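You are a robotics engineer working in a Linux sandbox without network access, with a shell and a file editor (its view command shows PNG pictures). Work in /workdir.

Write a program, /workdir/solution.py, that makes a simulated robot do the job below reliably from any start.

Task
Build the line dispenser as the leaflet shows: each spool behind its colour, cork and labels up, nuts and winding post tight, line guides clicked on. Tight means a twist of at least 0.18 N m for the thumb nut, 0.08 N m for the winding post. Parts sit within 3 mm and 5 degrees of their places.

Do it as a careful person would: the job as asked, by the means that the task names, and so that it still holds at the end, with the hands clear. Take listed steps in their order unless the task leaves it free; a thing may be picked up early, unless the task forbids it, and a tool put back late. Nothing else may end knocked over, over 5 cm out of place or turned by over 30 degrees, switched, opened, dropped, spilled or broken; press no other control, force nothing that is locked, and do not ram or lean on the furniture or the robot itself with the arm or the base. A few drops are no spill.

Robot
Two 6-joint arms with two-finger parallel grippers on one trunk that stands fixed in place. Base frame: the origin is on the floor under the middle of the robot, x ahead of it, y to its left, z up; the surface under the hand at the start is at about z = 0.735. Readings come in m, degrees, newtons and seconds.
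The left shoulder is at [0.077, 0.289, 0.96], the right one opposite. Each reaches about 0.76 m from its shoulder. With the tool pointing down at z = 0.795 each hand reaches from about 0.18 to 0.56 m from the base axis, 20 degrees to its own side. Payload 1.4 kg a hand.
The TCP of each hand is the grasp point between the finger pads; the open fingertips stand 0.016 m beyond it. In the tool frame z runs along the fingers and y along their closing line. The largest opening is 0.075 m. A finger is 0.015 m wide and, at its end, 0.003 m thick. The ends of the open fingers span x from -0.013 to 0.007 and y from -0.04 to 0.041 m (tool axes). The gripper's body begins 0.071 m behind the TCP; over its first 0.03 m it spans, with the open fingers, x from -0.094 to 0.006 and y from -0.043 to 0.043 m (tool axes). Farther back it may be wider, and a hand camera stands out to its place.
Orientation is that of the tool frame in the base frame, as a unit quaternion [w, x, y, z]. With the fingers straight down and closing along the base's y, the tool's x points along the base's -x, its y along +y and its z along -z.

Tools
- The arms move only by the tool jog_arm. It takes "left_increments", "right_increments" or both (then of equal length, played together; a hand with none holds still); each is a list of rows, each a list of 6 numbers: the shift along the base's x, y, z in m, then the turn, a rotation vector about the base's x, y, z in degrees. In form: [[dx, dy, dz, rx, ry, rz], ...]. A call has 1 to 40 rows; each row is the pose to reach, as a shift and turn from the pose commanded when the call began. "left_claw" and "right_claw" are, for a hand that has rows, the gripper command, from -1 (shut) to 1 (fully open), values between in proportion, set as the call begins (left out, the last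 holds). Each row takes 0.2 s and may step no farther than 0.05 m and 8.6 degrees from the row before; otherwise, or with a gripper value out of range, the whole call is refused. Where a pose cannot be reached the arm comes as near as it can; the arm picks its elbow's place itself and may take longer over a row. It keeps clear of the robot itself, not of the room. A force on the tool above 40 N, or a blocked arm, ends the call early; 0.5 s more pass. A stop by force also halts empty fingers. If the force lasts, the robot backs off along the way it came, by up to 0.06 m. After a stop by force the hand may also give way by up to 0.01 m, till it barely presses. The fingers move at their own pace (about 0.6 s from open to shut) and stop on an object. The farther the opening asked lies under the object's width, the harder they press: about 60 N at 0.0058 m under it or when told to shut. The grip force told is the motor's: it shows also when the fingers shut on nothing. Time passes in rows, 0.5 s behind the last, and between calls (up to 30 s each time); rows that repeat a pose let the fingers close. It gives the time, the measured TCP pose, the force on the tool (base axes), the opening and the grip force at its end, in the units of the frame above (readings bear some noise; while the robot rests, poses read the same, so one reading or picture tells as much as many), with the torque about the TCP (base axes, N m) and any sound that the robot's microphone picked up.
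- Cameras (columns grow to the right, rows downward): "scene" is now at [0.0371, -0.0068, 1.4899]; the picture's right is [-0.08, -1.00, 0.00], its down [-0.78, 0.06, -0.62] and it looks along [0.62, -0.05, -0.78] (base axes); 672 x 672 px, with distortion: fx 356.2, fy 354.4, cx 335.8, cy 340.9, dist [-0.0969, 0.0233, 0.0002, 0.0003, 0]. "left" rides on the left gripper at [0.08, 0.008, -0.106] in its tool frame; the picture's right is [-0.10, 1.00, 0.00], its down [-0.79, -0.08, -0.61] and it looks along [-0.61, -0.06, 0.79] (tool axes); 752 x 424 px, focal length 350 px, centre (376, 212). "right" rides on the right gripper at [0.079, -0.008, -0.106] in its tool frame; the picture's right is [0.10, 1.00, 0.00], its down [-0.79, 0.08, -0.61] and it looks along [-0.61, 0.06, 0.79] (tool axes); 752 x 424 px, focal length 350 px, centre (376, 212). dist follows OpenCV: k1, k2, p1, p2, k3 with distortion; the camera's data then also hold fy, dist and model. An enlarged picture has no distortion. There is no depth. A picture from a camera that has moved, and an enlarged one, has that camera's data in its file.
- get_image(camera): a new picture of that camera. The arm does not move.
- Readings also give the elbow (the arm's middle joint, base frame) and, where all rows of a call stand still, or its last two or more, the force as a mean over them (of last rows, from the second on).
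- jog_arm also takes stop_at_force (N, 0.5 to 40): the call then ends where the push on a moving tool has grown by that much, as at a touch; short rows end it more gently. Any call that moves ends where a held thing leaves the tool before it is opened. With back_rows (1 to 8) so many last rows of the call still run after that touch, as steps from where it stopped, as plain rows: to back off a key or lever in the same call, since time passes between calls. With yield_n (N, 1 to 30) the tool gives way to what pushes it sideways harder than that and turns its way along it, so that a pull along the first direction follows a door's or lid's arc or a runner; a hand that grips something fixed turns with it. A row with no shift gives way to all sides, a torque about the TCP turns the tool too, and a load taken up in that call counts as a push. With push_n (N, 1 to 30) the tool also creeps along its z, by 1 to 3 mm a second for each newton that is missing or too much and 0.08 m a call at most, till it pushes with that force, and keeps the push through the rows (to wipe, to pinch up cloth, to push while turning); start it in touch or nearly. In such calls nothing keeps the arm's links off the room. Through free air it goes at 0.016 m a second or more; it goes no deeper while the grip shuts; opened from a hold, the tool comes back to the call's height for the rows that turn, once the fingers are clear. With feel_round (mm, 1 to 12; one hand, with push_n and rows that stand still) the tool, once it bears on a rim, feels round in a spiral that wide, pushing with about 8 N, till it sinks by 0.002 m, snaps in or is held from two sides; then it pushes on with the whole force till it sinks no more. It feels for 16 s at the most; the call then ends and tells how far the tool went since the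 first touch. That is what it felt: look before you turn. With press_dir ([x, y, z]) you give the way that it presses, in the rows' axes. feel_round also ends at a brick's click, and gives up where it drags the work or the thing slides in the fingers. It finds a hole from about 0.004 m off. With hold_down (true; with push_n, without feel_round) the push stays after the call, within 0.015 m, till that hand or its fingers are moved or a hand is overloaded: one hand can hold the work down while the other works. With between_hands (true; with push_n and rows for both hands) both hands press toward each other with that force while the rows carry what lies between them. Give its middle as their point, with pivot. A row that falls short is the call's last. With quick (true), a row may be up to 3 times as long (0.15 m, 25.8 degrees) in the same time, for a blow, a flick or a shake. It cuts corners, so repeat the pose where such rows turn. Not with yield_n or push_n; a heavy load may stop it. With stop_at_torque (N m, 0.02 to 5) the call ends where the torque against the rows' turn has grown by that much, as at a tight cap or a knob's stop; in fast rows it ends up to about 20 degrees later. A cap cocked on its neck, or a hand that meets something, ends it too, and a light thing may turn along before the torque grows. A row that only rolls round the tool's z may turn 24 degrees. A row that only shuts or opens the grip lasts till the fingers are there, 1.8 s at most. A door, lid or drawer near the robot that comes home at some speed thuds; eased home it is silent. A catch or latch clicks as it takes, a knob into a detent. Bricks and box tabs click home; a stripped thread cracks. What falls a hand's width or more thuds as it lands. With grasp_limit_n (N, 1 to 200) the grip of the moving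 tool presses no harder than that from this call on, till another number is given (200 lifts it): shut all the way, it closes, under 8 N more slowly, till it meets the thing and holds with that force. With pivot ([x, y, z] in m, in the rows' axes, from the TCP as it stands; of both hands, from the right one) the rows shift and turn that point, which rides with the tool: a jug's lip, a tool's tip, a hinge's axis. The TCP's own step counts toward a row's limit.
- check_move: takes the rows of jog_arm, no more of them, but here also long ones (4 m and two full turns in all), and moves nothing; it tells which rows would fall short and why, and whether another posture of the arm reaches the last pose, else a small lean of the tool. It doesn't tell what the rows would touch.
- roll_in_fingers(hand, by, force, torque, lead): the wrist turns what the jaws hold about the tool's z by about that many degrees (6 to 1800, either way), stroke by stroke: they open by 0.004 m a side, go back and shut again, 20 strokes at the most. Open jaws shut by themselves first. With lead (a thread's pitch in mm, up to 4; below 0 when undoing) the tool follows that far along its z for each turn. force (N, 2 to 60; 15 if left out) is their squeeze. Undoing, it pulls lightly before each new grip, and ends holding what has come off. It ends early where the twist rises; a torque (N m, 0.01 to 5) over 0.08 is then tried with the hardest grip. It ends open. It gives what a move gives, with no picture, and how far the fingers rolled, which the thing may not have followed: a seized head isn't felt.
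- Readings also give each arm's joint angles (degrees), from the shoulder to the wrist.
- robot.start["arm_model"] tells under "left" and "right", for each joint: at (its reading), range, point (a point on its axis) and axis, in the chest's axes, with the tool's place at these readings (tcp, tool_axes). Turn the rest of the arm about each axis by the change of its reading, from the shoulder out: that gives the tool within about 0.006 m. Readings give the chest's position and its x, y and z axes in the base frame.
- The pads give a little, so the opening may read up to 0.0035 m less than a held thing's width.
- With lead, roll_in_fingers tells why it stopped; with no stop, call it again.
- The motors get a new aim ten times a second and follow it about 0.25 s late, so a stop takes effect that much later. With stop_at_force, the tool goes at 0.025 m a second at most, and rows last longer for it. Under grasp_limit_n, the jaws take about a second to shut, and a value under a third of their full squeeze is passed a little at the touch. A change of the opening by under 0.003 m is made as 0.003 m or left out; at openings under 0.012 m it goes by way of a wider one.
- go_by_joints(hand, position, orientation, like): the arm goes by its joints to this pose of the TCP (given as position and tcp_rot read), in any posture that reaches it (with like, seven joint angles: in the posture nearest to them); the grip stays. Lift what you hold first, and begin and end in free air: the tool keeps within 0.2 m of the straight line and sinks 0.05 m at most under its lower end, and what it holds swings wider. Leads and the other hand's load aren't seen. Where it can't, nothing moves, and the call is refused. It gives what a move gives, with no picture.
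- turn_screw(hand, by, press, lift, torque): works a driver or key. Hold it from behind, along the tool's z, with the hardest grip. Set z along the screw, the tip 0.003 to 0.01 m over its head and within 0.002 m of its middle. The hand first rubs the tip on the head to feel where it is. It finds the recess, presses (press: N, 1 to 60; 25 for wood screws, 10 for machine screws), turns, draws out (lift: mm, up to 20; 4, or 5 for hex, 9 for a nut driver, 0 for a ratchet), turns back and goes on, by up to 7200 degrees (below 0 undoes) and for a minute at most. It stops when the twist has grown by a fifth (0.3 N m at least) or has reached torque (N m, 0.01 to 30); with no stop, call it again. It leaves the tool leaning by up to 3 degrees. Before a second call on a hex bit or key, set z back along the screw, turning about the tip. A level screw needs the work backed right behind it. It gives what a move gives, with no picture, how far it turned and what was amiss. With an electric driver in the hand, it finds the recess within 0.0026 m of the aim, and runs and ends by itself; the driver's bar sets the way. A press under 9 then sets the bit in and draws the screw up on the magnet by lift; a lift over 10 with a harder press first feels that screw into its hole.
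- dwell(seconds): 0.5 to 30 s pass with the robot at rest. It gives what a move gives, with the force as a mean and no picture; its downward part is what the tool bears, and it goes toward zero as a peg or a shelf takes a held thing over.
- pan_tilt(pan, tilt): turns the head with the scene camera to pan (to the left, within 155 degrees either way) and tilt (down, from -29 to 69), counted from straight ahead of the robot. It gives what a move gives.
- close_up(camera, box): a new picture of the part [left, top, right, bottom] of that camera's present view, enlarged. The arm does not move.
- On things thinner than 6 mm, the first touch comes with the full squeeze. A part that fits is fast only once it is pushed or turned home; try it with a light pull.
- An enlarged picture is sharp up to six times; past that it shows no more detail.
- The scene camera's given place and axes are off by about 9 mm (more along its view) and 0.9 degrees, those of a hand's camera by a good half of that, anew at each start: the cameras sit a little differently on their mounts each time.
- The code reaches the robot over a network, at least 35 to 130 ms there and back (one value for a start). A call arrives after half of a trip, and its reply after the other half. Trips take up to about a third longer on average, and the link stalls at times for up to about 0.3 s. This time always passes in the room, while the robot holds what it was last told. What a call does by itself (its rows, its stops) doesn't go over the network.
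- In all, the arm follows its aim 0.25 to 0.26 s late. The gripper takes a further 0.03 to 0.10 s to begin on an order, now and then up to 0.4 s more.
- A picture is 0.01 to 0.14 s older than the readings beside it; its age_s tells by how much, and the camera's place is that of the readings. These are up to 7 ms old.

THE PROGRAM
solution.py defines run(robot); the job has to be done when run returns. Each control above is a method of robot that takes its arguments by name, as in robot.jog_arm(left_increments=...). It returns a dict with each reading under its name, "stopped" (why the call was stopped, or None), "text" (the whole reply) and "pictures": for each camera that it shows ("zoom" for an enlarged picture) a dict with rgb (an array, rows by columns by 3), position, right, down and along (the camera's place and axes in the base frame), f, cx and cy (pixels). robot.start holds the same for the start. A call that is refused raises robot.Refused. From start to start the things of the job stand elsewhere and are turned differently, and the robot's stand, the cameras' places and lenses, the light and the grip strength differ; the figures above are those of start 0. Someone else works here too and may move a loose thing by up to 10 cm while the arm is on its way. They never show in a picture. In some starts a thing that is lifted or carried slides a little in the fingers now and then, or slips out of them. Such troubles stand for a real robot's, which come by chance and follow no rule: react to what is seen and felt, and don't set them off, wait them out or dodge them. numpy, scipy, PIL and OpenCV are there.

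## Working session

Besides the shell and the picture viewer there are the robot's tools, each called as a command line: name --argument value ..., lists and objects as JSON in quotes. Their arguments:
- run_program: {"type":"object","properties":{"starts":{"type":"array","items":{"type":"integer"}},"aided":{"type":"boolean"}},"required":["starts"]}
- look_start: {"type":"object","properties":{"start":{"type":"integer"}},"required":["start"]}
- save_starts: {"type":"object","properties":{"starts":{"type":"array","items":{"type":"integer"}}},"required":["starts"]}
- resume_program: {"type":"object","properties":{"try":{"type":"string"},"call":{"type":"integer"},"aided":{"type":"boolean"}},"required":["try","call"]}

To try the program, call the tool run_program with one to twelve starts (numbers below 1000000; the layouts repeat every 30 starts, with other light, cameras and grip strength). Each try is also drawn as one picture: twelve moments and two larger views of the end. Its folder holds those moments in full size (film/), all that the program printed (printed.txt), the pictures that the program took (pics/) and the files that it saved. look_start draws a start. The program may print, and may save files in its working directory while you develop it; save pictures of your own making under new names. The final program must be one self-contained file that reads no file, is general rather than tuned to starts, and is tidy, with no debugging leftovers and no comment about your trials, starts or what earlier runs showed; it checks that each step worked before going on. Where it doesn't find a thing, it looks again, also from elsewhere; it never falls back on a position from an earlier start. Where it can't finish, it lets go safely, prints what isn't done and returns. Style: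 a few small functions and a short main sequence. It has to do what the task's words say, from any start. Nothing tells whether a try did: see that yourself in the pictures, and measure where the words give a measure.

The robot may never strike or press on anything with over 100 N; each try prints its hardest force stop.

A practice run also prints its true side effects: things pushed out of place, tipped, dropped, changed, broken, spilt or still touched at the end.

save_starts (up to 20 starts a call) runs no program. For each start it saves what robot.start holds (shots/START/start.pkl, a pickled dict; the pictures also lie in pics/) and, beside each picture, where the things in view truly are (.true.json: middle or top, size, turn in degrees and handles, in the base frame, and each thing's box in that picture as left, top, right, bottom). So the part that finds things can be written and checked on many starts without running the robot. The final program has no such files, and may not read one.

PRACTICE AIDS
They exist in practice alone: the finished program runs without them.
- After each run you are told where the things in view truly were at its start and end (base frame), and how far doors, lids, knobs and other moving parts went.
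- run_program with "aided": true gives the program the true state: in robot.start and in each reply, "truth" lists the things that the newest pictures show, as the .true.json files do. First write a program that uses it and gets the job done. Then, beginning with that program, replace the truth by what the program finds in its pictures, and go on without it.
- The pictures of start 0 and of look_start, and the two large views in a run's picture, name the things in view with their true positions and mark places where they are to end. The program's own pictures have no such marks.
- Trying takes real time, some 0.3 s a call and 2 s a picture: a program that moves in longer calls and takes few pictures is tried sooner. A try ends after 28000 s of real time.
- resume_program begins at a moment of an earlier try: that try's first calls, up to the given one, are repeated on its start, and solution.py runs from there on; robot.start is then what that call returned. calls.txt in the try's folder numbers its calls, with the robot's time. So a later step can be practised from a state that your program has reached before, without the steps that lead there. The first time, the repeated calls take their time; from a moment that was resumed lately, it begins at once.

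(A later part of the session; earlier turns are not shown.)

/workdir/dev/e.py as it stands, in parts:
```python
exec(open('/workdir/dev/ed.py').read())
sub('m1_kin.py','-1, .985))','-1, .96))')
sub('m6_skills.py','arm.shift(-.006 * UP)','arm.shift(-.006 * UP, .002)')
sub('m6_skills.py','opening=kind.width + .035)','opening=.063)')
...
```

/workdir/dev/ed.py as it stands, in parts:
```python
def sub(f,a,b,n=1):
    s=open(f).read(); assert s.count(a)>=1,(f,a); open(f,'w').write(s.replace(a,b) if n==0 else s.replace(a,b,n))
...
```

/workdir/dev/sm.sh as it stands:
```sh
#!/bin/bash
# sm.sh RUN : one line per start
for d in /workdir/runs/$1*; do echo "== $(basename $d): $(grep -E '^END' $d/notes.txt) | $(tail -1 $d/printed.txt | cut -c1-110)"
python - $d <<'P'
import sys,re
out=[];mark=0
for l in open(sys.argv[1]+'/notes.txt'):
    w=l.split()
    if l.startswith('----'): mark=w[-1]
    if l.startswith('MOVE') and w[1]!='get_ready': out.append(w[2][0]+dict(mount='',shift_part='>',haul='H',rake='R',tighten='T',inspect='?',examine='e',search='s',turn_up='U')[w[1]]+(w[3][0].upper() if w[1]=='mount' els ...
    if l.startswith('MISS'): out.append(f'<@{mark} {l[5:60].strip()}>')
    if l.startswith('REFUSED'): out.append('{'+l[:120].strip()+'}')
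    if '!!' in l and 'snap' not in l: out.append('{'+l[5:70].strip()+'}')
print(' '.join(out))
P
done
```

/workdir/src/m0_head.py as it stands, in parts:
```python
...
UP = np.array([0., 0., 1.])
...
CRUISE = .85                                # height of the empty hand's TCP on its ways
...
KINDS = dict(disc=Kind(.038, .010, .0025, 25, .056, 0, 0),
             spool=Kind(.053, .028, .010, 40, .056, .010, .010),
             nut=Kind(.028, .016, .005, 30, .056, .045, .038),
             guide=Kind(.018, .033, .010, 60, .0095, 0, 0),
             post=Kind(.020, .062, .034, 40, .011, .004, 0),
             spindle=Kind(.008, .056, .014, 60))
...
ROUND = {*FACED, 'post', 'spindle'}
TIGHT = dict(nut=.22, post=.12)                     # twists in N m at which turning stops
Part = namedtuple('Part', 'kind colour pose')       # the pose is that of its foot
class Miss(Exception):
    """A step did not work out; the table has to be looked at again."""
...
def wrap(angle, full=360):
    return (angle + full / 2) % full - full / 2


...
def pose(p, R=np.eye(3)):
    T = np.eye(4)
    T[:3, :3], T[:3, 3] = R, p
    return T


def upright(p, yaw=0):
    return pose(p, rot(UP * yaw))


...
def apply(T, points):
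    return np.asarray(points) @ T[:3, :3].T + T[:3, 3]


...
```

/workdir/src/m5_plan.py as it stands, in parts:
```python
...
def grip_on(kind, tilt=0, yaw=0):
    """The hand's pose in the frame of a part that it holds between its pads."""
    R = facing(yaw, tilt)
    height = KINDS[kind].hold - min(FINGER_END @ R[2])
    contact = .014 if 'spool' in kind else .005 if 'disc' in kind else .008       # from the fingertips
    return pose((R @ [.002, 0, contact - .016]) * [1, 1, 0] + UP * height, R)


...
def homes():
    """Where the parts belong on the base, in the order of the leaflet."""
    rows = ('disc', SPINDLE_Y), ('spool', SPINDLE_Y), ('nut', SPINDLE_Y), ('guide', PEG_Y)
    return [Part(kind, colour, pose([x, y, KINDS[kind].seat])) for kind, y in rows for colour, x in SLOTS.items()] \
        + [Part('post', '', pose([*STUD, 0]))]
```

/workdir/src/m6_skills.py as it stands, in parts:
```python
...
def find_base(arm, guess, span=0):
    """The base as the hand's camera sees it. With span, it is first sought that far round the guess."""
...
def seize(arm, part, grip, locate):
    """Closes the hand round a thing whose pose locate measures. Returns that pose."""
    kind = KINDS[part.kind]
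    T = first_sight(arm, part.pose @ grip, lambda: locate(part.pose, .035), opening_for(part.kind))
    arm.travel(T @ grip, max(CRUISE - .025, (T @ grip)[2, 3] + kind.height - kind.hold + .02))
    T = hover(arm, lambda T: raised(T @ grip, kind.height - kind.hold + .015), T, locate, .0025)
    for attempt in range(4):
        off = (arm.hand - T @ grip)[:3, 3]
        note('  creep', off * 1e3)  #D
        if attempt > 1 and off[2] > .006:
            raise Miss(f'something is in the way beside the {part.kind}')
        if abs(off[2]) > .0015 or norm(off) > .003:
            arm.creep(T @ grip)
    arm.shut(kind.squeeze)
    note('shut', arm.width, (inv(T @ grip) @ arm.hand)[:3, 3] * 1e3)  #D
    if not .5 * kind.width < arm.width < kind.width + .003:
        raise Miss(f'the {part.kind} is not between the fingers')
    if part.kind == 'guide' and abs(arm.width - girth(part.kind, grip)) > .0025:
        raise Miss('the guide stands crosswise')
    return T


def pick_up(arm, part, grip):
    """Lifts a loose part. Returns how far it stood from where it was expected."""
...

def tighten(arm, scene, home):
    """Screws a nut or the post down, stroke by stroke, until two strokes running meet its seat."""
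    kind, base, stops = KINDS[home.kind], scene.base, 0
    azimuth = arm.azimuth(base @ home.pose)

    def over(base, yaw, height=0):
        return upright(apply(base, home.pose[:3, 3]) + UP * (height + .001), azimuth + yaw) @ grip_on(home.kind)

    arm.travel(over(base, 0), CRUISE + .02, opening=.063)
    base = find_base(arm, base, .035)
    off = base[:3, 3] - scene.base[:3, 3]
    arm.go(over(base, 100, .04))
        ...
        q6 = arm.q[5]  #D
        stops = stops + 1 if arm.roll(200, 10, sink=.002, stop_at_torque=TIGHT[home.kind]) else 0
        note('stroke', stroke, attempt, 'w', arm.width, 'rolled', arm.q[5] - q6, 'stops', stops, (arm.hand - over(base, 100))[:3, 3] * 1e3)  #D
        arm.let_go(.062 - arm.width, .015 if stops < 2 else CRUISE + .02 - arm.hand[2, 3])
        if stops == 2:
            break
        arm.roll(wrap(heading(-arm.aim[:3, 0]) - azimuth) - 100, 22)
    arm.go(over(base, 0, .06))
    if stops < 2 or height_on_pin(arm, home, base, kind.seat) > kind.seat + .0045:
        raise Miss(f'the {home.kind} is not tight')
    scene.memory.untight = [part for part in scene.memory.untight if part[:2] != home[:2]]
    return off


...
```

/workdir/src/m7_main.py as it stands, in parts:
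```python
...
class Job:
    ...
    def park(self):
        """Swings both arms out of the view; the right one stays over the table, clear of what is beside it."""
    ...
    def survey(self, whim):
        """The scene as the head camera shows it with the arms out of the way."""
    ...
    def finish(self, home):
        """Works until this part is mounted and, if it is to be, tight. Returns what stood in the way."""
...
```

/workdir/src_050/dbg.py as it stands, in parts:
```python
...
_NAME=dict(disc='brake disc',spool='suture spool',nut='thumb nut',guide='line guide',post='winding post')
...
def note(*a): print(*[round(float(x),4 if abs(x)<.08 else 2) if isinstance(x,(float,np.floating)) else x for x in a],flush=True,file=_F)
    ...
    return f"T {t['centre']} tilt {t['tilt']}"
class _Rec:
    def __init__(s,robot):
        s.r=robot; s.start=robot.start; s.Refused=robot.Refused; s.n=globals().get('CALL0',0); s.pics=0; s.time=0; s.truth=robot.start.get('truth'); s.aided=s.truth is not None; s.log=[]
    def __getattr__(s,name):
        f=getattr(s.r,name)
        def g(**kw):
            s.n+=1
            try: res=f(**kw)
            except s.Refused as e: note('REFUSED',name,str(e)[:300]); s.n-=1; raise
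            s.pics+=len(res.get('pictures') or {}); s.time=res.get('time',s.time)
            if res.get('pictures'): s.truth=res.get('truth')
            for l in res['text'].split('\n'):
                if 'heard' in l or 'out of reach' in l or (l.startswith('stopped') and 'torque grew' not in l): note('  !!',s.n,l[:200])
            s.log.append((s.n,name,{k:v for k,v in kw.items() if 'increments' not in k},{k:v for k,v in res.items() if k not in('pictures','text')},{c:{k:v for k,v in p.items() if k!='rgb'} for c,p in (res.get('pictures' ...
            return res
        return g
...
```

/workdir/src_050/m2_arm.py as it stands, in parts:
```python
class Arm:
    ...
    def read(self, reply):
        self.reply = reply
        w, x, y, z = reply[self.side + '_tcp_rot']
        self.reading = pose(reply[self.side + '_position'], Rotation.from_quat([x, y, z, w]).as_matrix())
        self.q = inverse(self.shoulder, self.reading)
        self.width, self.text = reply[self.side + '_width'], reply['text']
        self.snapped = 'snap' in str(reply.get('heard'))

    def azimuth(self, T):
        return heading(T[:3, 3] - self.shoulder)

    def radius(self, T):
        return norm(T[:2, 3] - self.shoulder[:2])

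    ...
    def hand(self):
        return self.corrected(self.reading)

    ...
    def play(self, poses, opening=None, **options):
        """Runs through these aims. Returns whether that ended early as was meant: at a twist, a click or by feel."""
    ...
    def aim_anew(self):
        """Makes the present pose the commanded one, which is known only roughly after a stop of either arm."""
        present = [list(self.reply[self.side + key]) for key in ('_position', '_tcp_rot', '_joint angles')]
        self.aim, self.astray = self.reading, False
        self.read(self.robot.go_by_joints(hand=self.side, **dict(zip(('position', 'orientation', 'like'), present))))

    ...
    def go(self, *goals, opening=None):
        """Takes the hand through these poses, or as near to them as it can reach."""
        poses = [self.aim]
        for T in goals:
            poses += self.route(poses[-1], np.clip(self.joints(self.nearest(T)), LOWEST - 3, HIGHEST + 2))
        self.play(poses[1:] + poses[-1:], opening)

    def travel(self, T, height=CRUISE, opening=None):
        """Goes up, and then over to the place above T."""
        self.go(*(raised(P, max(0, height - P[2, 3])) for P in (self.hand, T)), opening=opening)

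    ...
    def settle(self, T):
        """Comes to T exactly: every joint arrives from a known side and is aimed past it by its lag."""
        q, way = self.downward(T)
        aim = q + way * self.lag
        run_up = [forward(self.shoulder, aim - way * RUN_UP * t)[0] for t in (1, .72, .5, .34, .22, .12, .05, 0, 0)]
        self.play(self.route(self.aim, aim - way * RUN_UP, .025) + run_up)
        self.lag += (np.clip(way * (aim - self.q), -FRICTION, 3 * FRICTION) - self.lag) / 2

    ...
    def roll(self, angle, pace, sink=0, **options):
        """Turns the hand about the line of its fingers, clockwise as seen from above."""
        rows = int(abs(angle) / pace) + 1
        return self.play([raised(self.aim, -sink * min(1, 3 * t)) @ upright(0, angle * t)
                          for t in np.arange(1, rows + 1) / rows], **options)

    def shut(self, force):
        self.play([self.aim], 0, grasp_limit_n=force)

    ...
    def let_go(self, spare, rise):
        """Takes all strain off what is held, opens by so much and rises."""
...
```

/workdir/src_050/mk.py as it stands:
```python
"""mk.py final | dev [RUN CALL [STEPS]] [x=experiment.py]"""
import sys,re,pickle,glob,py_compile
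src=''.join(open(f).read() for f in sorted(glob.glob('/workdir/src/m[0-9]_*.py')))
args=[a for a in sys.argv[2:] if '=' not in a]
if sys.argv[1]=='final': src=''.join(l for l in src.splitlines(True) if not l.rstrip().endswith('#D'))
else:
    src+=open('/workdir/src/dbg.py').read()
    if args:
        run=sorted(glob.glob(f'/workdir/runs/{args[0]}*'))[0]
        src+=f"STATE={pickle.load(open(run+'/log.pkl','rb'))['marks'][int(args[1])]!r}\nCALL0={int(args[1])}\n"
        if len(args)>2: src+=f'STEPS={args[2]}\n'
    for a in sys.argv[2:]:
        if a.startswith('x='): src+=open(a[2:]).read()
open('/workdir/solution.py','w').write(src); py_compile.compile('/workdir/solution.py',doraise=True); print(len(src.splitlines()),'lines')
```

```bash
cd /workdir/src; cp -r /workdir/src /workdir/src_061; python - <<'E'
exec(open('/workdir/dev/ed.py').read())
sub('m0_head.py',"TIGHT = dict(nut=.22, post=.12)                     # twists in N m at which turning stops",
 "TIGHT = dict(nut=.4, post=.22)                      # twists in N m as read, with room for the wrist's friction")
sub('m6_skills.py','''def tighten(arm, scene, home):
    """Screws a nut or the post down, stroke by stroke, until two strokes running meet its seat."""
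    kind, base, stops = KINDS[home.kind], scene.base, 0
''','''def twist_to(arm, torque):
    """Turns on gently until the wrist bears this twist at rest. Returns whether it does.

    A stroke that ends at a torque stop will not do for this: the wrist springs back from it and loosens the thread.
    """
    for _ in range(20):
        arm.roll(3, 1.6)
        note('  twist', arm.q[5], arm.reply[arm.side + '_wrist_torque'][2])  #D
        if arm.reply[arm.side + '_wrist_torque'][2] > torque:
            return True
    return False


def tighten(arm, scene, home):
    """Screws a nut or the post down, stroke by stroke, until it meets its seat, and then twists it tight."""
    kind, base, seated, tight = KINDS[home.kind], scene.base, False, False
''')
sub('m6_skills.py',"""        arm.shut(kind.squeeze)
        if arm.width < .5 * kind.width:
            raise Miss(f'the {home.kind} is not between the fingers')
        q6 = arm.q[5]  #D
        stops = stops + 1 if arm.roll(200, 10, sink=.002, stop_at_torque=TIGHT[home.kind]) else 0
        note('stroke', stroke, attempt, 'w', arm.width, 'rolled', arm.q[5] - q6, 'stops', stops, (arm.hand - over(base, 100))[:3, 3] * 1e3)  #D
        arm.let_go(.062 - arm.width, .015 if stops < 2 else CRUISE + .02 - arm.hand[2, 3])
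        if stops == 2:
            break
""","""        arm.shut(60 if seated else kind.squeeze)
        if arm.width < .5 * kind.width:
            raise Miss(f'the {home.kind} is not between the fingers')
        q6 = arm.q[5]  #D
        if seated:
            seated, tight = False, twist_to(arm, TIGHT[home.kind])
        else:
            seated = arm.roll(200, 10, sink=.002, stop_at_torque=.55 * TIGHT[home.kind])
        note('stroke', stroke, attempt, 'w', arm.width, 'rolled', arm.q[5] - q6, seated, tight, (arm.hand - over(base, 100))[:3, 3] * 1e3, turned(arm, home, base))  #D
        arm.let_go(.062 - arm.width, CRUISE + .02 - arm.hand[2, 3] if tight else .015)
        note('   after', turned(arm, home, base)) if seated or tight else 0  #D
        if tight:
            break
""")
sub('m6_skills.py',"    if stops < 2 or height_on_pin","    if not tight or height_on_pin")
sub('dbg.py',"class _Rec:",'''def turned(arm,home,base):
    r=_R[0]
    if not r.aided: return ''
    r.get_image(camera=arm.side)
    b=[t for t in r.truth if t['name']=='dispenser base']; ts=[t for t in r.truth if t['name']==_NAME[home.kind]]
    if not b or not ts: return 'T none'
    t=min(ts,key=lambda t:norm(np.array(t['centre'])-(base@home.pose)[:3,3]))
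    return f"base {b[0]['yaw']} part {wrap(t['yaw']-b[0]['yaw'])}"
class _Rec:''')
E
cat > x11.py <<'E'

def twist_test(job, home, n):
    r=_R[0]; scene=job.survey(0); kind=KINDS[home.kind]; base=scene.base
    arm=min(job.arms,key=lambda a:a.radius(base@home.pose)); arm.aim_anew(); azimuth=arm.azimuth(base@home.pose)
    def over(base,yaw,height=0): return upright(apply(base,home.pose[:3,3])+UP*(height+.001),azimuth+yaw)@grip_on(home.kind)
    arm.travel(over(base,0),CRUISE+.02,opening=.063); base=find_base(arm,base,.035); arm.go(over(base,0,.04))
    for _ in range(2): arm.settle(over(base,0)); base=find_base(arm,base,.015)
    note('TEST',home.kind,home.colour,arm.side,turned(arm,home,base))
    arm.settle(over(base,0)); arm.shut(60); q0=arm.q[5]
    for k in range(n):
        arm.roll(1.5,1); arm.play([arm.aim]*3)
        note('   q',arm.q[5]-q0,'read',arm.reply[arm.side+'_wrist_torque'][2],turned(arm,home,base),arm.reply.get('heard'))
    arm.let_go(.03,.06)

def experiment(job):
    job.memory.untight=[h for h in homes() if h.kind=='nut']
    for home in homes()[len(job.memory.mounted):]: job.finish(home)
    for home in homes():
        if home.kind in TIGHT: twist_test(job,home,14 if home.kind=='nut' else 8)
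    job.park()
E
python mk.py dev 055_start475 987 x=x11.py
```

```text
1929 lines
```

resume_program --try "055_start475" --call 987 --aided true

```text
start 475: the program ran to its end; ended at 2333 s after 481 calls; force stops 0; side effects: none; picture: runs/062_start475/film.png
truly, at the start (base frame, m): dispenser base middle [0.492, 0.137, 0.769], turned -9.0 degrees; brake disc middle [0.384, 0.289, 0.74], turned 130.0 degrees; suture spool middle [0.556, 0.284, 0.749], turned -122.0 degrees; suture spool middle [0.728, 0.263, 0.749], turned -87.0 degrees; brake disc middle [0.407, 0.002, 0.74], turned -141.0 degrees; suture spool middle [0.514, 0.396, 0.749], turned -59.0 degrees; thumb nut middle [0.57, -0.174, 0.747], turned 20.0 degrees; line guide middle [0.485, -0.206, 0.755], turned -62.0 degrees; thumb nut middle [0.594, -0.24, 0.747], turned 20.0 degrees; line guide middle [0.503, -0.255, 0.755], turned -82.0 degrees; thumb nut middle [0.618, -0.306, 0.747], turned 20.0 degrees; line guide middle [0.521, -0.303, 0.755], turned -65.0 degrees; winding post middle [0.544, -0.349, 0.77], turned 20.0 degrees; fittings tray middle [0.549, -0.262, 0.74], turned -70.0 degrees
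truly, at the end (base frame, m): dispenser base middle [0.332, -0.021, 0.769], turned -65.0 degrees; suture spool middle [0.318, 0.075, 0.771], turned 107.0 degrees; suture spool middle [0.353, 0.002, 0.771], turned -111.0 degrees; suture spool middle [0.386, -0.07, 0.771], turned 151.0 degrees; thumb nut middle [0.318, 0.074, 0.793], turned 65.0 degrees; line guide middle [0.271, 0.052, 0.763], turned -65.0 degrees; thumb nut middle [0.352, 0.002, 0.793], turned 27.0 degrees; line guide middle [0.305, -0.02, 0.763], turned -65.0 degrees; thumb nut middle [0.386, -0.07, 0.793], turned 23.0 degrees; line guide middle [0.339, -0.093, 0.763], turned 115.0 degrees; winding post middle [0.351, -0.145, 0.778], turned -16.0 degrees
```

```bash
cd /workdir; grep "TEST\|   q \|stroke\|twist\|after\|MISS" runs/062*/notes.txt | cut -c1-150
```

```text
stroke 0 0 w 0.0267 rolled 15.57 True False [ 1.34  0.44 -1.17] base -65.0 part 142.0
   after base -65.0 part 142.0
  twist -89.76 0.32
  twist -87.04 0.25
  twist -83.61 0.2
  twist -80.83 0.32
  twist -78.51 0.41
stroke 1 0 w 0.0262 rolled 12.0 False True [-0.01 -0.08 -2.05] base -65.0 part 141.0
   after base -65.0 part 141.0
stroke 0 1 w 0.0266 rolled 22.46 True False [ 1.68 -0.41 -0.92] base -65.0 part 100.0
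   after base -65.0 part 100.0
  twist -92.46 0.37
  twist -90.18 0.51
stroke 1 0 w 0.0269 rolled 2.88 False True [ 0.32 -0.83  0.28] base -65.0 part 98.0
   after base -65.0 part 98.0
stroke 0 0 w 0.0266 rolled 22.02 True False [-1.47  1.62 -3.1 ] base -65.0 part 96.0
   after base -65.0 part 97.0
  twist -94.67 0.41
stroke 1 0 w 0.0269 rolled 0.61 False True [-0.18 -0.47 -0.64] base -65.0 part 96.0
   after base -65.0 part 96.0
stroke 0 1 w 0.0118 rolled 181.31 False False [ 5.11  2.7  -3.79] base -65.0 part -148.0
stroke 1 0 w 0.0118 rolled 181.4 False False [ 5.    2.8  -2.99] base -65.0 part 14.0
stroke 2 0 w 0.0118 rolled 181.12 False False [ 4.9   3.3  -2.09] base -65.0 part 176.0
stroke 3 0 w 0.0118 rolled 181.53 False False [ 4.61  3.3  -4.09] base -65.0 part -21.0
stroke 4 0 w 0.0118 rolled 181.41 False False [ 4.47  3.76 -4.76] base -65.0 part 142.0
stroke 5 0 w 0.0115 rolled 90.37 True False [-1.62  4.04 -2.04] base -65.0 part 50.0
   after base -65.0 part 51.0
  twist -91.99 0.2
  twist -89.64 0.32
stroke 6 0 w 0.0114 rolled 3.74 False True [ 0.27 -0.65 -0.37] base -65.0 part 49.0
   after base -65.0 part 49.0
TEST nut blue left base -65.0 part 141.0
   q 0.22 read 0.11 base -65.0 part 141.0 None
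   q 1.31 read 0.22 base -65.0 part 141.0 None
   q 1.97 read 0.22 base -65.0 part 140.0 None
   q 3.0 read 0.29 base -65.0 part 140.0 None
   q 4.16 read 0.38 base -65.0 part 139.0 None
   q 5.26 read 0.37 base -65.0 part 138.0 None
   q 6.53 read 0.42 base -65.0 part 137.0 None
   q 7.91 read 0.41 base -65.0 part 136.0 None
   q 9.07 read 0.44 base -65.0 part 135.0 None
   q 10.23 read 0.46 base -65.0 part 134.0 None
   q 11.32 read 0.49 base -65.0 part 133.0 None
   q 12.54 read 0.56 base -65.0 part 132.0 None
   q 13.74 read 0.53 base -65.0 part 131.0 None
   q 14.92 read 0.59 base -65.0 part 130.0 None
TEST nut yellow left base -65.0 part 98.0
   q 0.16 read 0.16 base -65.0 part 98.0 None
   q 0.91 read 0.24 base -65.0 part 97.0 None
   q 1.99 read 0.29 base -65.0 part 97.0 None
   q 3.3 read 0.27 base -65.0 part 96.0 None
   q 5.0 read 0.28 base -65.0 part 96.0 None
   q 6.32 read 0.22 base -65.0 part 96.0 None
   q 7.83 read 0.21 base -65.0 part 96.0 None
   q 9.71 read 0.22 base -65.0 part 95.0 None
   q 10.53 read 0.23 base -65.0 part 95.0 None
   q 11.73 read 0.27 base -65.0 part 95.0 None
   q 12.91 read 0.31 base -65.0 part 94.0 None
   q 13.77 read 0.36 base -65.0 part 94.0 None
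   q 15.13 read 0.37 base -65.0 part 93.0 None
   q 16.26 read 0.41 base -65.0 part 92.0 None
TEST nut brown right base -65.0 part 96.0
   q 0.24 read 0.15 base -65.0 part 96.0 None
   q 1.39 read 0.22 base -65.0 part 96.0 None
   q 2.3 read 0.2 base -65.0 part 96.0 None
   q 3.89 read 0.22 base -65.0 part 96.0 None
   q 4.79 read 0.22 base -65.0 part 96.0 None
   q 6.0 read 0.25 base -65.0 part 95.0 None
   q 7.34 read 0.31 base -65.0 part 95.0 None
   q 8.53 read 0.33 base -65.0 part 94.0 None
   q 9.52 read 0.36 base -65.0 part 93.0 None
   q 10.86 read 0.47 base -65.0 part 92.0 None
   q 11.8 read 0.42 base -65.0 part 91.0 None
   q 13.1 read 0.49 base -65.0 part 90.0 None
   q 14.12 read 0.49 base -65.0 part 89.0 None
   q 15.42 read 0.52 base -65.0 part 88.0 None
TEST post  right base -65.0 part 49.0
   q 0.29 read 0.09 base -65.0 part 49.0 None
   q 0.83 read 0.26 base -65.0 part 49.0 None
   q 2.03 read 0.26 base -65.0 part 49.0 None
   q 3.57 read 0.23 base -65.0 part 49.0 None
   q 4.69 read 0.21 base -65.0 part 49.0 None
   q 6.49 read 0.19 base -65.0 part 49.0 None
   q 7.74 read 0.21 base -65.0 part 49.0 None
   q 9.11 read 0.21 base -65.0 part 49.0 None
```

```bash
cd /workdir/src; python - <<'E'
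exec(open('/workdir/dev/ed.py').read())
sub('m0_head.py',"TIGHT = dict(nut=.4, post=.22)                      # twists in N m as read, with room for the wrist's friction",
 "TIGHT = dict(nut=.22, post=.12)                     # twists in N m that tell of a thread on its seat")
s=open('m6_skills.py').read()
a=s.index('def twist_to('); b=s.index('def tighten(')
s=s[:a]+'''def twist_home(arm):
    """Turns a seated thread on as far as the pads take it along. Returns the mean twist that this takes.

    There is no torque stop here, since the wrist springs back from one and may loosen the thread again.
    """
    twists = []
    for _ in range(6):
        arm.roll(9, 3.1)
        twists.append(arm.reply[arm.side + '_wrist_torque'][2])
    note('  twist', np.mean(twists[1:]), twists)  #D
    return np.mean(twists[1:])


'''+s[b:]
open('m6_skills.py','w').write(s)
sub('m6_skills.py',"twist_to(arm, TIGHT[home.kind])","twist_home(arm) > 1.25 * TIGHT[home.kind]")
sub('m6_skills.py',"stop_at_torque=.55 * TIGHT[home.kind])","stop_at_torque=TIGHT[home.kind])")
E
python mk.py dev; cd ..; cat runs/05[45]_start*/notes.txt | grep "^stroke" | awk '{s=$9; if (p==1 && s==0) f++; if (s==2) n++; p=s} END {print "false stops",f+0,"of",n}'
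```

```text
1907 lines
false stops 0 of 96
```

run_program --starts '[477,478,479,480,481,482]' --aided true

```text
start 477: the program ran to its end; ended at 1871 s after 1127 calls; force stops 0; side effects: none; picture: runs/063_start477/film.png
truly, at the start (base frame, m): dispenser base middle [0.511, 0.057, 0.769], turned 1.0 degrees; brake disc middle [0.295, 0.376, 0.74], turned 46.0 degrees; brake disc middle [0.605, 0.223, 0.74], turned -37.0 degrees; suture spool middle [0.756, 0.423, 0.749], turned -62.0 degrees; brake disc middle [0.437, 0.223, 0.74], turned 121.0 degrees; suture spool middle [0.425, 0.375, 0.749], turned -31.0 degrees; thumb nut middle [0.59, -0.129, 0.747], turned -4.0 degrees; line guide middle [0.5, -0.122, 0.755], turned -86.0 degrees; thumb nut middle [0.585, -0.199, 0.747], turned -4.0 degrees; line guide middle [0.496, -0.174, 0.755], turned -106.0 degrees; thumb nut middle [0.58, -0.268, 0.747], turned -4.0 degrees; line guide middle [0.493, -0.226, 0.755], turned -89.0 degrees; winding post middle [0.494, -0.277, 0.77], turned -4.0 degrees; fittings tray middle [0.535, -0.2, 0.74], turned -94.0 degrees
truly, at the end (base frame, m): dispenser base middle [0.355, 0.084, 0.769], turned 58.0 degrees; suture spool middle [0.282, 0.022, 0.771], turned 30.0 degrees; suture spool middle [0.324, 0.089, 0.771], turned -101.0 degrees; suture spool middle [0.367, 0.157, 0.771], turned -45.0 degrees; thumb nut middle [0.367, 0.157, 0.793], turned -84.0 degrees; line guide middle [0.326, -0.007, 0.763], turned -123.0 degrees; thumb nut middle [0.325, 0.089, 0.793], turned -74.0 degrees; line guide middle [0.369, 0.061, 0.763], turned -123.0 degrees; thumb nut middle [0.282, 0.021, 0.793], turned -68.0 degrees; line guide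 middle [0.411, 0.129, 0.763], turned -123.0 degrees; winding post middle [0.449, 0.167, 0.778], turned 56.0 degrees; fittings tray middle [0.535, -0.2, 0.74], turned -94.0 degrees; tissue box middle [0.257, -0.835, 0.886], turned 176.0 degrees
The line dispenser is built.

start 478: the program ran to its end; ended at 2138 s after 1321 calls; force stops 0; side effects: none; picture: runs/063_start478/film.png
truly, at the start (base frame, m): dispenser base middle [0.569, 0.096, 0.769], turned -103.0 degrees; brake disc middle [0.448, 0.428, 0.74], turned -136.0 degrees; suture spool middle [0.44, 0.309, 0.749], turned -121.0 degrees; brake disc middle [0.349, 0.059, 0.74], turned 115.0 degrees; suture spool middle [0.594, 0.475, 0.749], turned -88.0 degrees; brake disc middle [0.461, 0.498, 0.74], turned 55.0 degrees; suture spool middle [0.334, 0.308, 0.749], turned -40.0 degrees; thumb nut middle [0.505, -0.13, 0.747], turned 18.0 degrees; line guide middle [0.419, -0.157, 0.755], turned -64.0 degrees; thumb nut middle [0.526, -0.196, 0.747], turned 18.0 degrees; line guide middle [0.435, -0.207, 0.755], turned -84.0 degrees; thumb nut middle [0.548, -0.263, 0.747], turned 18.0 degrees; line guide middle [0.451, -0.256, 0.755], turned -67.0 degrees; winding post middle [0.472, -0.303, 0.77], turned 18.0 degrees; fittings tray middle [0.48, -0.217, 0.74], turned -72.0 degrees
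truly, at the end (base frame, m): dispenser base middle [0.386, 0.085, 0.769], turned -102.0 degrees; suture spool middle [0.432, 0.17, 0.771], turned -139.0 degrees; suture spool middle [0.415, 0.091, 0.771], turned -157.0 degrees; suture spool middle [0.399, 0.013, 0.771], turned -103.0 degrees; thumb nut middle [0.432, 0.169, 0.793], turned 44.0 degrees; line guide middle [0.381, 0.18, 0.763], turned -102.0 degrees; thumb nut middle [0.399, 0.013, 0.793], turned 16.0 degrees; line guide middle [0.365, 0.102, 0.763], turned 78.0 degrees; thumb nut middle [0.416, 0.091, 0.793], turned 56.0 degrees; line guide middle [0.348, 0.024, 0.763], turned -103.0 degrees; winding post middle [0.325, -0.025, 0.778], turned 48.0 degrees; fittings tray middle [0.48, -0.217, 0.74], turned -72.0 degrees
The line dispenser is built.

start 479: the program ran to its end; ended at 2197 s after 1299 calls; force stops 0; side effects: none; picture: runs/063_start479/film.png
truly, at the start (base frame, m): dispenser base middle [0.601, -0.072, 0.769], turned -92.0 degrees; brake disc middle [0.473, -0.075, 0.74], turned 176.0 degrees; suture spool middle [0.463, 0.149, 0.749], turned -101.0 degrees; brake disc middle [0.413, 0.063, 0.74], turned 45.0 degrees; suture spool middle [0.608, 0.244, 0.749], turned -78.0 degrees; brake disc middle [0.486, 0.053, 0.74], turned -158.0 degrees; suture spool middle [0.518, 0.296, 0.749], turned -46.0 degrees; thumb nut middle [0.461, -0.206, 0.747], turned -1.0 degrees; line guide middle [0.371, -0.204, 0.755], turned -83.0 degrees; thumb nut middle [0.46, -0.276, 0.747], turned -1.0 degrees; line guide middle [0.37, -0.256, 0.755], turned -103.0 degrees; thumb nut middle [0.459, -0.346, 0.747], turned -1.0 degrees; line guide middle [0.37,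 -0.308, 0.755], turned -86.0 degrees; winding post middle [0.374, -0.359, 0.77], turned -1.0 degrees; fittings tray middle [0.41, -0.28, 0.74], turned -91.0 degrees
truly, at the end (base frame, m): dispenser base middle [0.388, 0.04, 0.769], turned -87.0 degrees; suture spool middle [0.411, 0.134, 0.771], turned -112.0 degrees; suture spool middle [0.415, 0.054, 0.771], turned -124.0 degrees; suture spool middle [0.419, -0.026, 0.771], turned -180.0 degrees; thumb nut middle [0.415, 0.054, 0.793], turned 6.0 degrees; line guide middle [0.359, 0.131, 0.763], turned -88.0 degrees; thumb nut middle [0.411, 0.134, 0.793], turned 62.0 degrees; line guide middle [0.363, 0.051, 0.763], turned -88.0 degrees; thumb nut middle [0.419, -0.026, 0.793], turned -71.0 degrees; line guide middle [0.367, -0.029, 0.763], turned -88.0 degrees; winding post middle [0.357, -0.081, 0.778], turned 48.0 degrees; fittings tray middle [0.41, -0.28, 0.74], turned -91.0 degrees
The line dispenser is built.

start 480: the program ran to its end; ended at 2104 s after 1264 calls; force stops 0; side effects: none; picture: runs/063_start480/film.png
truly, at the start (base frame, m): dispenser base middle [0.594, 0.046, 0.769], turned -77.0 degrees; brake disc middle [0.441, 0.266, 0.74], turned 13.0 degrees; suture spool middle [0.656, 0.267, 0.749], turned -114.0 degrees; brake disc middle [0.447, -0.003, 0.74], turned -73.0 degrees; suture spool middle [0.602, 0.354, 0.749], turned -99.0 degrees; brake disc middle [0.571, 0.278, 0.74], turned 177.0 degrees; suture spool middle [0.49, 0.338, 0.749], turned -89.0 degrees; thumb nut middle [0.626, -0.243, 0.747], turned -24.0 degrees; line guide middle [0.544, -0.207, 0.755], turned -106.0 degrees; thumb nut middle [0.597, -0.307, 0.747], turned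 -24.0 degrees; line guide middle [0.523, -0.254, 0.755], turned -126.0 degrees; thumb nut middle [0.569, -0.371, 0.747], turned -24.0 degrees; line guide middle [0.501, -0.301, 0.755], turned -109.0 degrees; winding post middle [0.485, -0.35, 0.77], turned -24.0 degrees; fittings tray middle [0.55, -0.291, 0.74], turned -114.0 degrees
truly, at the end (base frame, m): dispenser base middle [0.35, 0.006, 0.769], turned -69.0 degrees; suture spool middle [0.342, 0.102, 0.771], turned -176.0 degrees; suture spool middle [0.372, 0.027, 0.771], turned -125.0 degrees; suture spool middle [0.4, -0.047, 0.771], turned -147.0 degrees; thumb nut middle [0.401, -0.048, 0.793], turned -27.0 degrees; line guide middle [0.294, 0.082, 0.763], turned -68.0 degrees; thumb nut middle [0.372, 0.027, 0.793], turned 30.0 degrees; line guide middle [0.323, 0.008, 0.763], turned -69.0 degrees; thumb nut middle [0.343, 0.101, 0.793], turned 51.0 degrees; line guide middle [0.352, -0.067, 0.763], turned 111.0 degrees; winding post middle [0.36, -0.119, 0.778], turned 20.0 degrees
The line dispenser is built.

start 481: the program ran to its end; ended at 1824 s after 1092 calls; force stops 0; side effects: none; picture: runs/063_start481/film.png
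truly, at the start (base frame, m): dispenser base middle [0.434, 0.145, 0.769], turned -143.0 degrees; brake disc middle [0.375, 0.332, 0.74], turned -3.0 degrees; suture spool middle [0.539, 0.446, 0.749], turned -120.0 degrees; brake disc middle [0.528, 0.329, 0.74], turned 154.0 degrees; suture spool middle [0.682, 0.349, 0.749], turned -58.0 degrees; brake disc middle [0.45, 0.344, 0.74], turned -145.0 degrees; suture spool middle [0.447, 0.419, 0.749], turned -65.0 degrees; thumb nut middle [0.461, -0.146, 0.747], turned 23.0 degrees; line guide middle [0.378, -0.181, 0.755], turned -59.0 degrees; thumb nut middle [0.488, -0.211, 0.747], turned 23.0 degrees; line guide middle [0.398, -0.229, 0.755], turned -79.0 degrees; thumb nut middle [0.515, -0.276, 0.747], turned 23.0 degrees; line guide middle [0.418, -0.277, 0.755], turned -62.0 degrees; winding post middle [0.442, -0.322, 0.77], turned 23.0 degrees; fittings tray middle [0.444, -0.235, 0.74], turned -67.0 degrees
truly, at the end (base frame, m): dispenser base middle [0.382, 0.157, 0.769], turned -123.0 degrees; brake disc middle [0.456, 0.219, 0.752], turned -38.0 degrees; suture spool middle [0.455, 0.219, 0.771], turned 163.0 degrees; suture spool middle [0.411, 0.152, 0.771], turned -85.0 degrees; suture spool middle [0.368, 0.085, 0.771], turned -155.0 degrees; thumb nut middle [0.455, 0.219, 0.793], turned -56.0 degrees; line guide middle [0.411, 0.247, 0.763], turned 57.0 degrees; thumb nut middle [0.412, 0.152, 0.793], turned -31.0 degrees; line guide middle [0.368, 0.18, 0.763], turned -123.0 degrees; thumb nut middle [0.368, 0.084, 0.793], turned 141.0 degrees; line guide middle [0.325, 0.113, 0.763], turned 57.0 degrees; winding post middle [0.286, 0.075, 0.778], turned 130.0 degrees; fittings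 tray middle [0.444, -0.235, 0.74], turned -67.0 degrees; tissue box middle [0.207, -0.885, 0.886], turned 176.0 degrees
The line dispenser is built.

start 482: the program ran to its end; ended at 2091 s after 1250 calls; force stops 0; side effects: none; picture: runs/063_start482/film.png
truly, at the start (base frame, m): dispenser base middle [0.465, 0.144, 0.769], turned -178.0 degrees; brake disc middle [0.554, 0.426, 0.74], turned -81.0 degrees; suture spool middle [0.576, 0.32, 0.749], turned -113.0 degrees; brake disc middle [0.686, 0.123, 0.74], turned 43.0 degrees; brake disc middle [0.409, 0.259, 0.74], turned 73.0 degrees; suture spool middle [0.473, 0.36, 0.749], turned -48.0 degrees; thumb nut middle [0.61, -0.069, 0.747], turned -25.0 degrees; line guide middle [0.529, -0.032, 0.755], turned -107.0 degrees; thumb nut middle [0.581, -0.133, 0.747], turned -25.0 degrees; line guide middle [0.507, -0.079, 0.755], turned -127.0 degrees; thumb nut middle [0.552, -0.197, 0.747], turned -25.0 degrees; line guide middle [0.485, -0.127, 0.755], turned -110.0 degrees; winding post middle [0.469, -0.175, 0.77], turned -25.0 degrees; fittings tray middle [0.534, -0.117, 0.74], turned -115.0 degrees
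truly, at the end (base frame, m): dispenser base middle [0.36, 0.17, 0.769], turned 110.0 degrees; suture spool middle [0.365, 0.074, 0.771], turned -147.0 degrees; suture spool middle [0.338, 0.149, 0.771], turned -178.0 degrees; suture spool middle [0.31, 0.225, 0.771], turned -53.0 degrees; thumb nut middle [0.311, 0.225, 0.793], turned -83.0 degrees; line guide middle [0.36, 0.242, 0.763], turned -70.0 degrees; thumb nut middle [0.338, 0.149, 0.793], turned -120.0 degrees; line guide middle [0.387, 0.167, 0.763], turned 110.0 degrees; thumb nut middle [0.366, 0.074, 0.793], turned -20.0 degrees; line guide middle [0.415, 0.092, 0.763], turned -70.0 degrees; winding post middle [0.353, 0.295, 0.778], turned 48.0 degrees; tissue box middle [0.257, -0.835, 0.886], turned 176.0 degrees
The line dispenser is built.
```

```bash
cd /workdir; bash dev/sm.sh 063; for d in runs/063_*; do echo $d; grep "twist\|after\|MOVE tighten" $d/notes.txt | cut -c1-110 | paste -sd' ' | sed 's/MOVE tighten/\n/g; s/  */ /g'; done
```

```text
== 063_start477: END t=1871.3 call=1127 pics=289 | The line dispenser is built.
l>d lHs lHs lD lD lD l>s lS lRs l>s lS lS rN lTn rN lTn r>n lN lTn rG {886 stopped in row 1 (right hand): it sank and bears again, or is} rG r>g lG r>p lP lTp
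== 063_start478: END t=2138.0 call=1321 pics=375 | The line dispenser is built.
l>d lHs lHs lD lD rD {174 stopped in row 6 (right hand): the held thing left the tool;} <@160 it has slipped out of the fingers> l?d red rD lS l>s lS lS r>n lN lTn rN <@537 the hand does not come to rest in its place> l?n ren ren rN <@621 the hand does not come to rest in its place> l?n ren rN lTn rN lTn r>g lG rG rG {1124 stopped in row 1 (right hand): it sank and bears again, or i} rP rTp <@1162 the post is not tight> rTp <@1243 the post is not tight> rTp
== 063_start479: END t=2197.4 call=1299 pics=335 | The line dispenser is built.
l>d r>d l>d l>d lHs l>d l>s l>d l>d lHs r>d l>s lHs lD lD rD lS l>s lS lS r>n lN lTn rN lTn rN {906 stopped in row 8 (right hand): the held thing left the tool;} <@893 it has slipped out of the fingers> r?n ren rN rTn rG rG rG rP rTp
== 063_start480: END t=2103.6 call=1264 pics=346 | The line dispenser is built.
r>d lHs rHs lHs lD rD {196 stopped in row 1 (right hand): it sank and bears again, or is} lD {222 stopped in row 10 (left hand): the held thing left the tool;} <@204 it has slipped out of the fingers> r?d red rUd r>d red rUd red rD {366 stopped in row 1 (right hand): it sank and bears again, or is} l>s lS l>s lS lS rN lTn r>n rN lTn r>n rN rTn rG rG {1118 stopped in row 1 (right hand): it sank and bears again, or i} rG rP rTp
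== 063_start481: END t=1823.9 call=1092 pics=291 | The line dispenser is built.
lHs lD lD lD lS l>s lS lS r>n lN lTn r>n <@441 the nut is not where it was> ren r>n lN lTn rN {654 stopped in row 6 (right hand): the held thing left the tool;} <@642 it has slipped out of the fingers> l?n ren rN lTn r>g lG r>g lG {945 stopped in row 1 (left hand): it sank and bears again, or is} rG rP lTp
== 063_start482: END t=2090.7 call=1250 pics=313 | The line dispenser is built.
l>d rHs {77 stopped in row 1 (right hand): the arm was blocked; the comman} <@55 stopped in row 1 (right hand): the arm was blocked; the> lHs lHs lD lD l>d lD lS l>s lS lS rN lTn r>n lN lTn r>n lN lTn r>g lG {962 stopped in row 1 (left hand): it sank and bears again, or is} r>g lG r>g <@1025 the guide stands crosswise> reg r>g lG r>p lP {1163 stopped in row 1 (left hand): it sank and bears again, or is} lTp
runs/063_start477

 left nut blue [-92. 28.] 1 after base 58.0 part -113.0 twist 0.49 [0.28, 0.35, 0.54, 0.69, 0.59, 0.26] after base 58.0 part -127.0 
 left nut yellow [-12. 28.] -1 after base 58.0 part -120.0 twist 0.51 [0.44, 0.58, 0.71, 0.47, 0.17, 0.6] after base 58.0 part -132.0 
 left nut brown [68. 28.] -81 after base 58.0 part -127.0 twist 0.48 [0.48, 0.56, 0.27, 0.25, 0.69, 0.61] after base 58.0 part -142.0 
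 left post [120.4 -36. ] -76 after base 58.0 part -1.0 twist 0.26 [0.17, 0.29, 0.25, 0.23, 0.32, 0.19] after base 58.0 part -2.0
runs/063_start478

 left nut blue [-92. 28.] 84 after base -102.0 part 159.0 twist 0.5 [0.55, 0.49, 0.27, 0.47, 0.76, 0.51] after base -102.0 part 146.0 
 left nut yellow [-12. 28.] 151 after base -102.0 part 169.0 twist 0.53 [0.54, 0.68, 0.57, 0.36, 0.32, 0.73] after base -102.0 part 158.0 
 left nut brown [68. 28.] 146 after base -102.0 part 131.0 twist 0.52 [0.52, 0.66, 0.61, 0.38, 0.31, 0.65] after base -102.0 part 118.0 
 right post [120.4 -36. ] 130 after base -102.0 part 151.0 twist 0.27 [0.27, 0.28, 0.29, 0.22, 0.3, 0.26] after base -102.0 part 150.0 
 right post [120.4 -36. ] 130 after base -102.0 part 154.0 twist 0.26 [0.24, 0.23, 0.32, 0.22, 0.28, 0.26] after base -102.0 part 150.0 
 right post [120.4 -36. ] 130 after base -102.0 part 151.0 twist 0.28 [0.27, 0.25, 0.31, 0.23, 0.31, 0.29] after base -102.0 part 150.0
runs/063_start479

 left nut blue [-92. 28.] 63 after base -87.0 part 164.0 twist 0.47 [0.41, 0.6, 0.53, 0.31, 0.21, 0.71] after base -87.0 part 149.0 
 left nut yellow [-12. 28.] 133 after base -87.0 part 106.0 twist 0.45 [0.41, 0.24, 0.5, 0.63, 0.55, 0.31] after base -87.0 part 93.0 
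 right nut brown [68. 28.] 35 after base -87.0 part 27.0 twist 0.42 [0.17, 0.4, 0.56, 0.64, 0.38, 0.12] after base -87.0 part 16.0 
 right post [120.4 -36. ] 123 after base -87.0 part 135.0 twist 0.21 [0.22, 0.24, 0.16, 0.25, 0.2, 0.22] after base -87.0 part 135.0
runs/063_start480

 left nut blue [-92. 28.] 163 after base -69.0 part 139.0 twist 0.56 [0.45, 0.62, 0.79, 0.61, 0.32, 0.44] after base -69.0 part 119.0 
 left nut yellow [-12. 28.] 156 after base -69.0 part 116.0 twist 0.55 [0.51, 0.34, 0.4, 0.63, 0.8, 0.6] after base -69.0 part 98.0 
 right nut brown [68. 28.] 106 after base -69.0 part 58.0 twist 0.57 [0.5, 0.66, 0.84, 0.52, 0.22, 0.59] after base -69.0 part 42.0 
 right post [120.4 -36. ] 101 after base -69.0 part 89.0 twist 0.28 [0.27, 0.29, 0.36, 0.2, 0.31, 0.24] after base -69.0 part 89.0
runs/063_start481

 left nut blue [-92. 28.] 72 after base -123.0 part 80.0 twist 0.49 [0.35, 0.49, 0.66, 0.63, 0.35, 0.33] after base -123.0 part 67.0 
 left nut yellow [-12. 28.] 100 after base -123.0 part 108.0 twist 0.51 [0.49, 0.66, 0.62, 0.45, 0.17, 0.67] after base -123.0 part 92.0 
 left nut brown [68. 28.] -94 after base -123.0 part -83.0 twist 0.54 [0.58, 0.71, 0.52, 0.26, 0.52, 0.67] after base -123.0 part -96.0 
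 left post [120.4 -36. ] -136 after base -123.0 part -107.0 twist 0.26 [0.32, 0.23, 0.25, 0.3, 0.22, 0.3] after base -123.0 part -107.0
runs/063_start482

 left nut blue [-92. 28.] -57 after base 110.0 part -117.0 twist 0.55 [0.31, 0.55, 0.74, 0.61, 0.43, 0.4] after base 110.0 part -130.0 
 left nut yellow [-12. 28.] -137 after base 110.0 part 144.0 twist 0.58 [0.56, 0.74, 0.48, 0.29, 0.75, 0.65] after base 110.0 part 130.0 
 left nut brown [68. 28.] -125 after base 110.0 part -174.0 twist 0.58 [0.42, 0.63, 0.63, 0.4, 0.45, 0.78] after base 110.0 part 167.0 
 left post [120.4 -36. ] -110 after base 110.0 part -60.0 twist 0.38 [0.4, 0.34, 0.41, 0.31, 0.43, 0.41] after base 110.0 part -62.0
```

```bash
cd /workdir; cat dev/seg.sh; grep -n "sits\|MISS\|MOVE" runs/063_start478/notes.txt | tail -14 | cut -c1-200; echo; bash dev/seg.sh 063 478 537 | cut -c1-220 | head -90
```

```text
#!/bin/bash
# seg.sh RUN START MARK
awk -v m="$3" '$0 ~ "^---- mark "m"$"{f=1;print;next} /^---- mark/{if(f) exit} f' /workdir/runs/$1_start$2/notes.txt | cut -c1-150
704:MOVE mount right guide  [ 426. -213.] -90 tilt 0 guide yellow [-12.  -24.1] -180
723:sits [-0.03 -0.66 -1.41] T-est [-0.23  0.69  0.91] tilt 0 yaw 0.0
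726:MOVE mount right guide  [ 449. -255.] 105 tilt 0 guide brown [ 68.  -24.1] -180
750:sits [-0.8  -0.18 -2.25] T-est [ 0.36 -0.21  1.75] tilt 0 yaw -1.0
753:MOVE mount right post  [ 469. -297.] 0 tilt 0 post  [120.4 -36. ] 130
775:sits [-0.02 -0.71  5.29] T-est [-0.1  -0.09 -2.29] tilt 0 yaw -30.0
778:MOVE tighten right post  [120.4 -36. ] 130
794:sits [ 0.74 -1.17  5.37] T-est [-0.86  0.38 -5.37] tilt 0 yaw -30.0
795:MISS the post is not tight
798:MOVE tighten right post  [120.4 -36. ] 130
808:sits [ 0.69 -1.08  4.76] T-est [-0.81  0.28 -4.76] tilt 0 yaw -30.0
809:MISS the post is not tight
812:MOVE tighten right post  [120.4 -36. ] 130
822:sits [-0.05 -0.73  2.6 ] T-est [-0.08 -0.07 -2.6 ] tilt 0 yaw -30.0

---- mark 537
SCENE -0.5 [384.  75.] -104.0 6 of 6 offset [-10.86  -7.61   0.  ] t=861.6 call=541 pics=158
MOVE mount right nut  [ 523. -202.] 12 tilt 0 nut yellow [-12.  28.] -119
nut score 0.85 94 moved [5.26 8.85 1.22] [ 0.05 -0.58 -0.  ]
nut score 0.75 86 moved [ 0.2   3.6  -0.79] [-0.32  0.04  0.  ]
  off [-0.52 -3.82  2.8 ] [-0.07 -0.15 -0.  ]
nut score 0.74 84 moved [0.35 0.02 0.17] [-0.35  0.22 -0.01]
  off [-0.65  0.06  0.05] [-0.01  0.09  0.01]
  creep [-0.65  0.06 26.05]
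  creep [1.15 0.26 1.55]
  creep [-0.24 -0.84 -0.96]
  creep [-0.24 -0.84 -0.96]
shut 0.027 [ 0.16 -0.52  0.86]
base 170 [381.59 103.51] -99.28 lean [1.2  4.58] sag -9.13
nut score 0.67 78 moved [-1.18  0.85  1.89] [ 0.24  0.03 -0.01]
held [-3.64  0.31 18.24] w 0.027 T [0.413, 0.057, 0.815] tilt 3
base 169 [381.6  104.56] -99.6 lean [1.01 4.83] sag -8.24
  off [-3.74 -4.28 -5.75] [-0.53  0.25  0.39]
base 163 [381.73 105.05] -99.64 lean [1.   4.94] sag -8.08
  off [-3.78 -5.25 -2.34] [-0.46  0.48 -0.06]
base 168 [382.2 105. ] -99.68 lean [1. 5.] sag -8.1
  off [-3.36 -3.08 -0.57] [-0.07  0.36  0.19]
base 176 [381.67 104.52] -99.72 lean [1.01 4.95] sag -8.63
  off [-1.43 -1.67 -5.9 ] [-0.1   0.12  0.03]
base 166 [382.14 105.22] -99.68 lean [0.96 5.07] sag -8.68
  off [-3.37 -5.18 -5.71] [-0.91  0.27  0.01]
base 171 [381.91 104.55] -99.75 lean [1.02 5.05] sag -8.3
  off [-1.97 -1.78  0.13] [ 0.32 -0.12  0.02]
base 172 [381.82 104.13] -99.73 lean [1.03 4.97] sag -8.47
  off [-1.09 -1.99  0.55] [ 0.37  0.1  -0.13]
base 164 [381.96 104.67] -99.72 lean [0.99 4.97] sag -8.28
  off [-2.7  -4.02 -1.14] [-0.28  0.06  0.03]
down [ 533.87 -188.06  735.64] T [0.531, -0.196, 0.747] tilt 2
MISS the hand does not come to rest in its place
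```

```bash
cd /workdir; bash dev/seg.sh 063 482 55 | cut -c1-260 | head -60
```

```text
---- mark 55
SCENE -0.44 [465. 141.] 180.0 13 of 13 offset [17.42 -1.94  0.  ] t=85.4 call=58 pics=21
MOVE haul right spindle brown [397. 113.] 51 tilt 20 [-0.09  0.07  0.  ]
base 254 [471.32 127.93] 178.71 lean [-1.28 -2.93] sag 2.12
base 225 [468.04 131.39] 178.97 lean [-1.26 -2.91] sag 2.53
  off [ 2.62 -5.75  0.49] [-0.16 -0.04 -0.06]
base 225 [467.9  131.58] 178.96 lean [-1.27 -2.9 ] sag 2.38
  off [ 0.67 -0.65  0.03] [-0.05  0.02 -0.03]
  creep [ 0.67 -0.65 57.03]
  creep [-0.23 -0.15  0.63]
  creep [-0.23 -0.15  0.63]
  creep [-0.23 -0.15  0.63]
shut 0.0077 [-0.8   1.35 -0.38]
  haul 0.0 [0. 0. 0.] [ 0.15  1.52  0.66 -0.7   0.34  0.13] 0.0077
  haul 1.96 [-1.8  0.9  0. ] [ 1.96  1.93 -0.14 -0.13 -0.19  0.09] 0.0077
  haul 3.91 [-3.5  1.9  0.1] [ 3.48  2.29 -0.81  0.21 -1.6   0.2 ] 0.0081
  haul 5.1 [-4.7  2.3  0.3] [ 4.7   2.45 -1.01 -0.01 -4.25  0.18] 0.0085
  haul 6.69 [-6.1  3.1  0.4] [ 5.72  2.46 -0.88 -0.62 -7.37  0.17] 0.0086
  haul 7.92 [-7.2  3.7  0.6] [  6.77   2.24  -0.24  -1.77 -10.48   0.36] 0.0086
  haul 9.1 [-8.4  4.1  0.8] [  7.86   2.     0.53  -3.17 -13.32   1.05] 0.0086
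  haul 11.32 [-10.2   5.4   0.9] [  8.9    1.94   0.96  -4.32 -15.98   1.78] 0.0086
  haul 15.0 [-13.    7.8   1.2] [  9.88   2.02   1.16  -5.28 -18.13   3.08] 0.0086
  !! 77 stopped in row 1 (right hand): the arm was blocked; the commanded pose is now the measured one
MISS stopped in row 1 (right hand): the arm was blocked; the commanded pose is now the measured one
```

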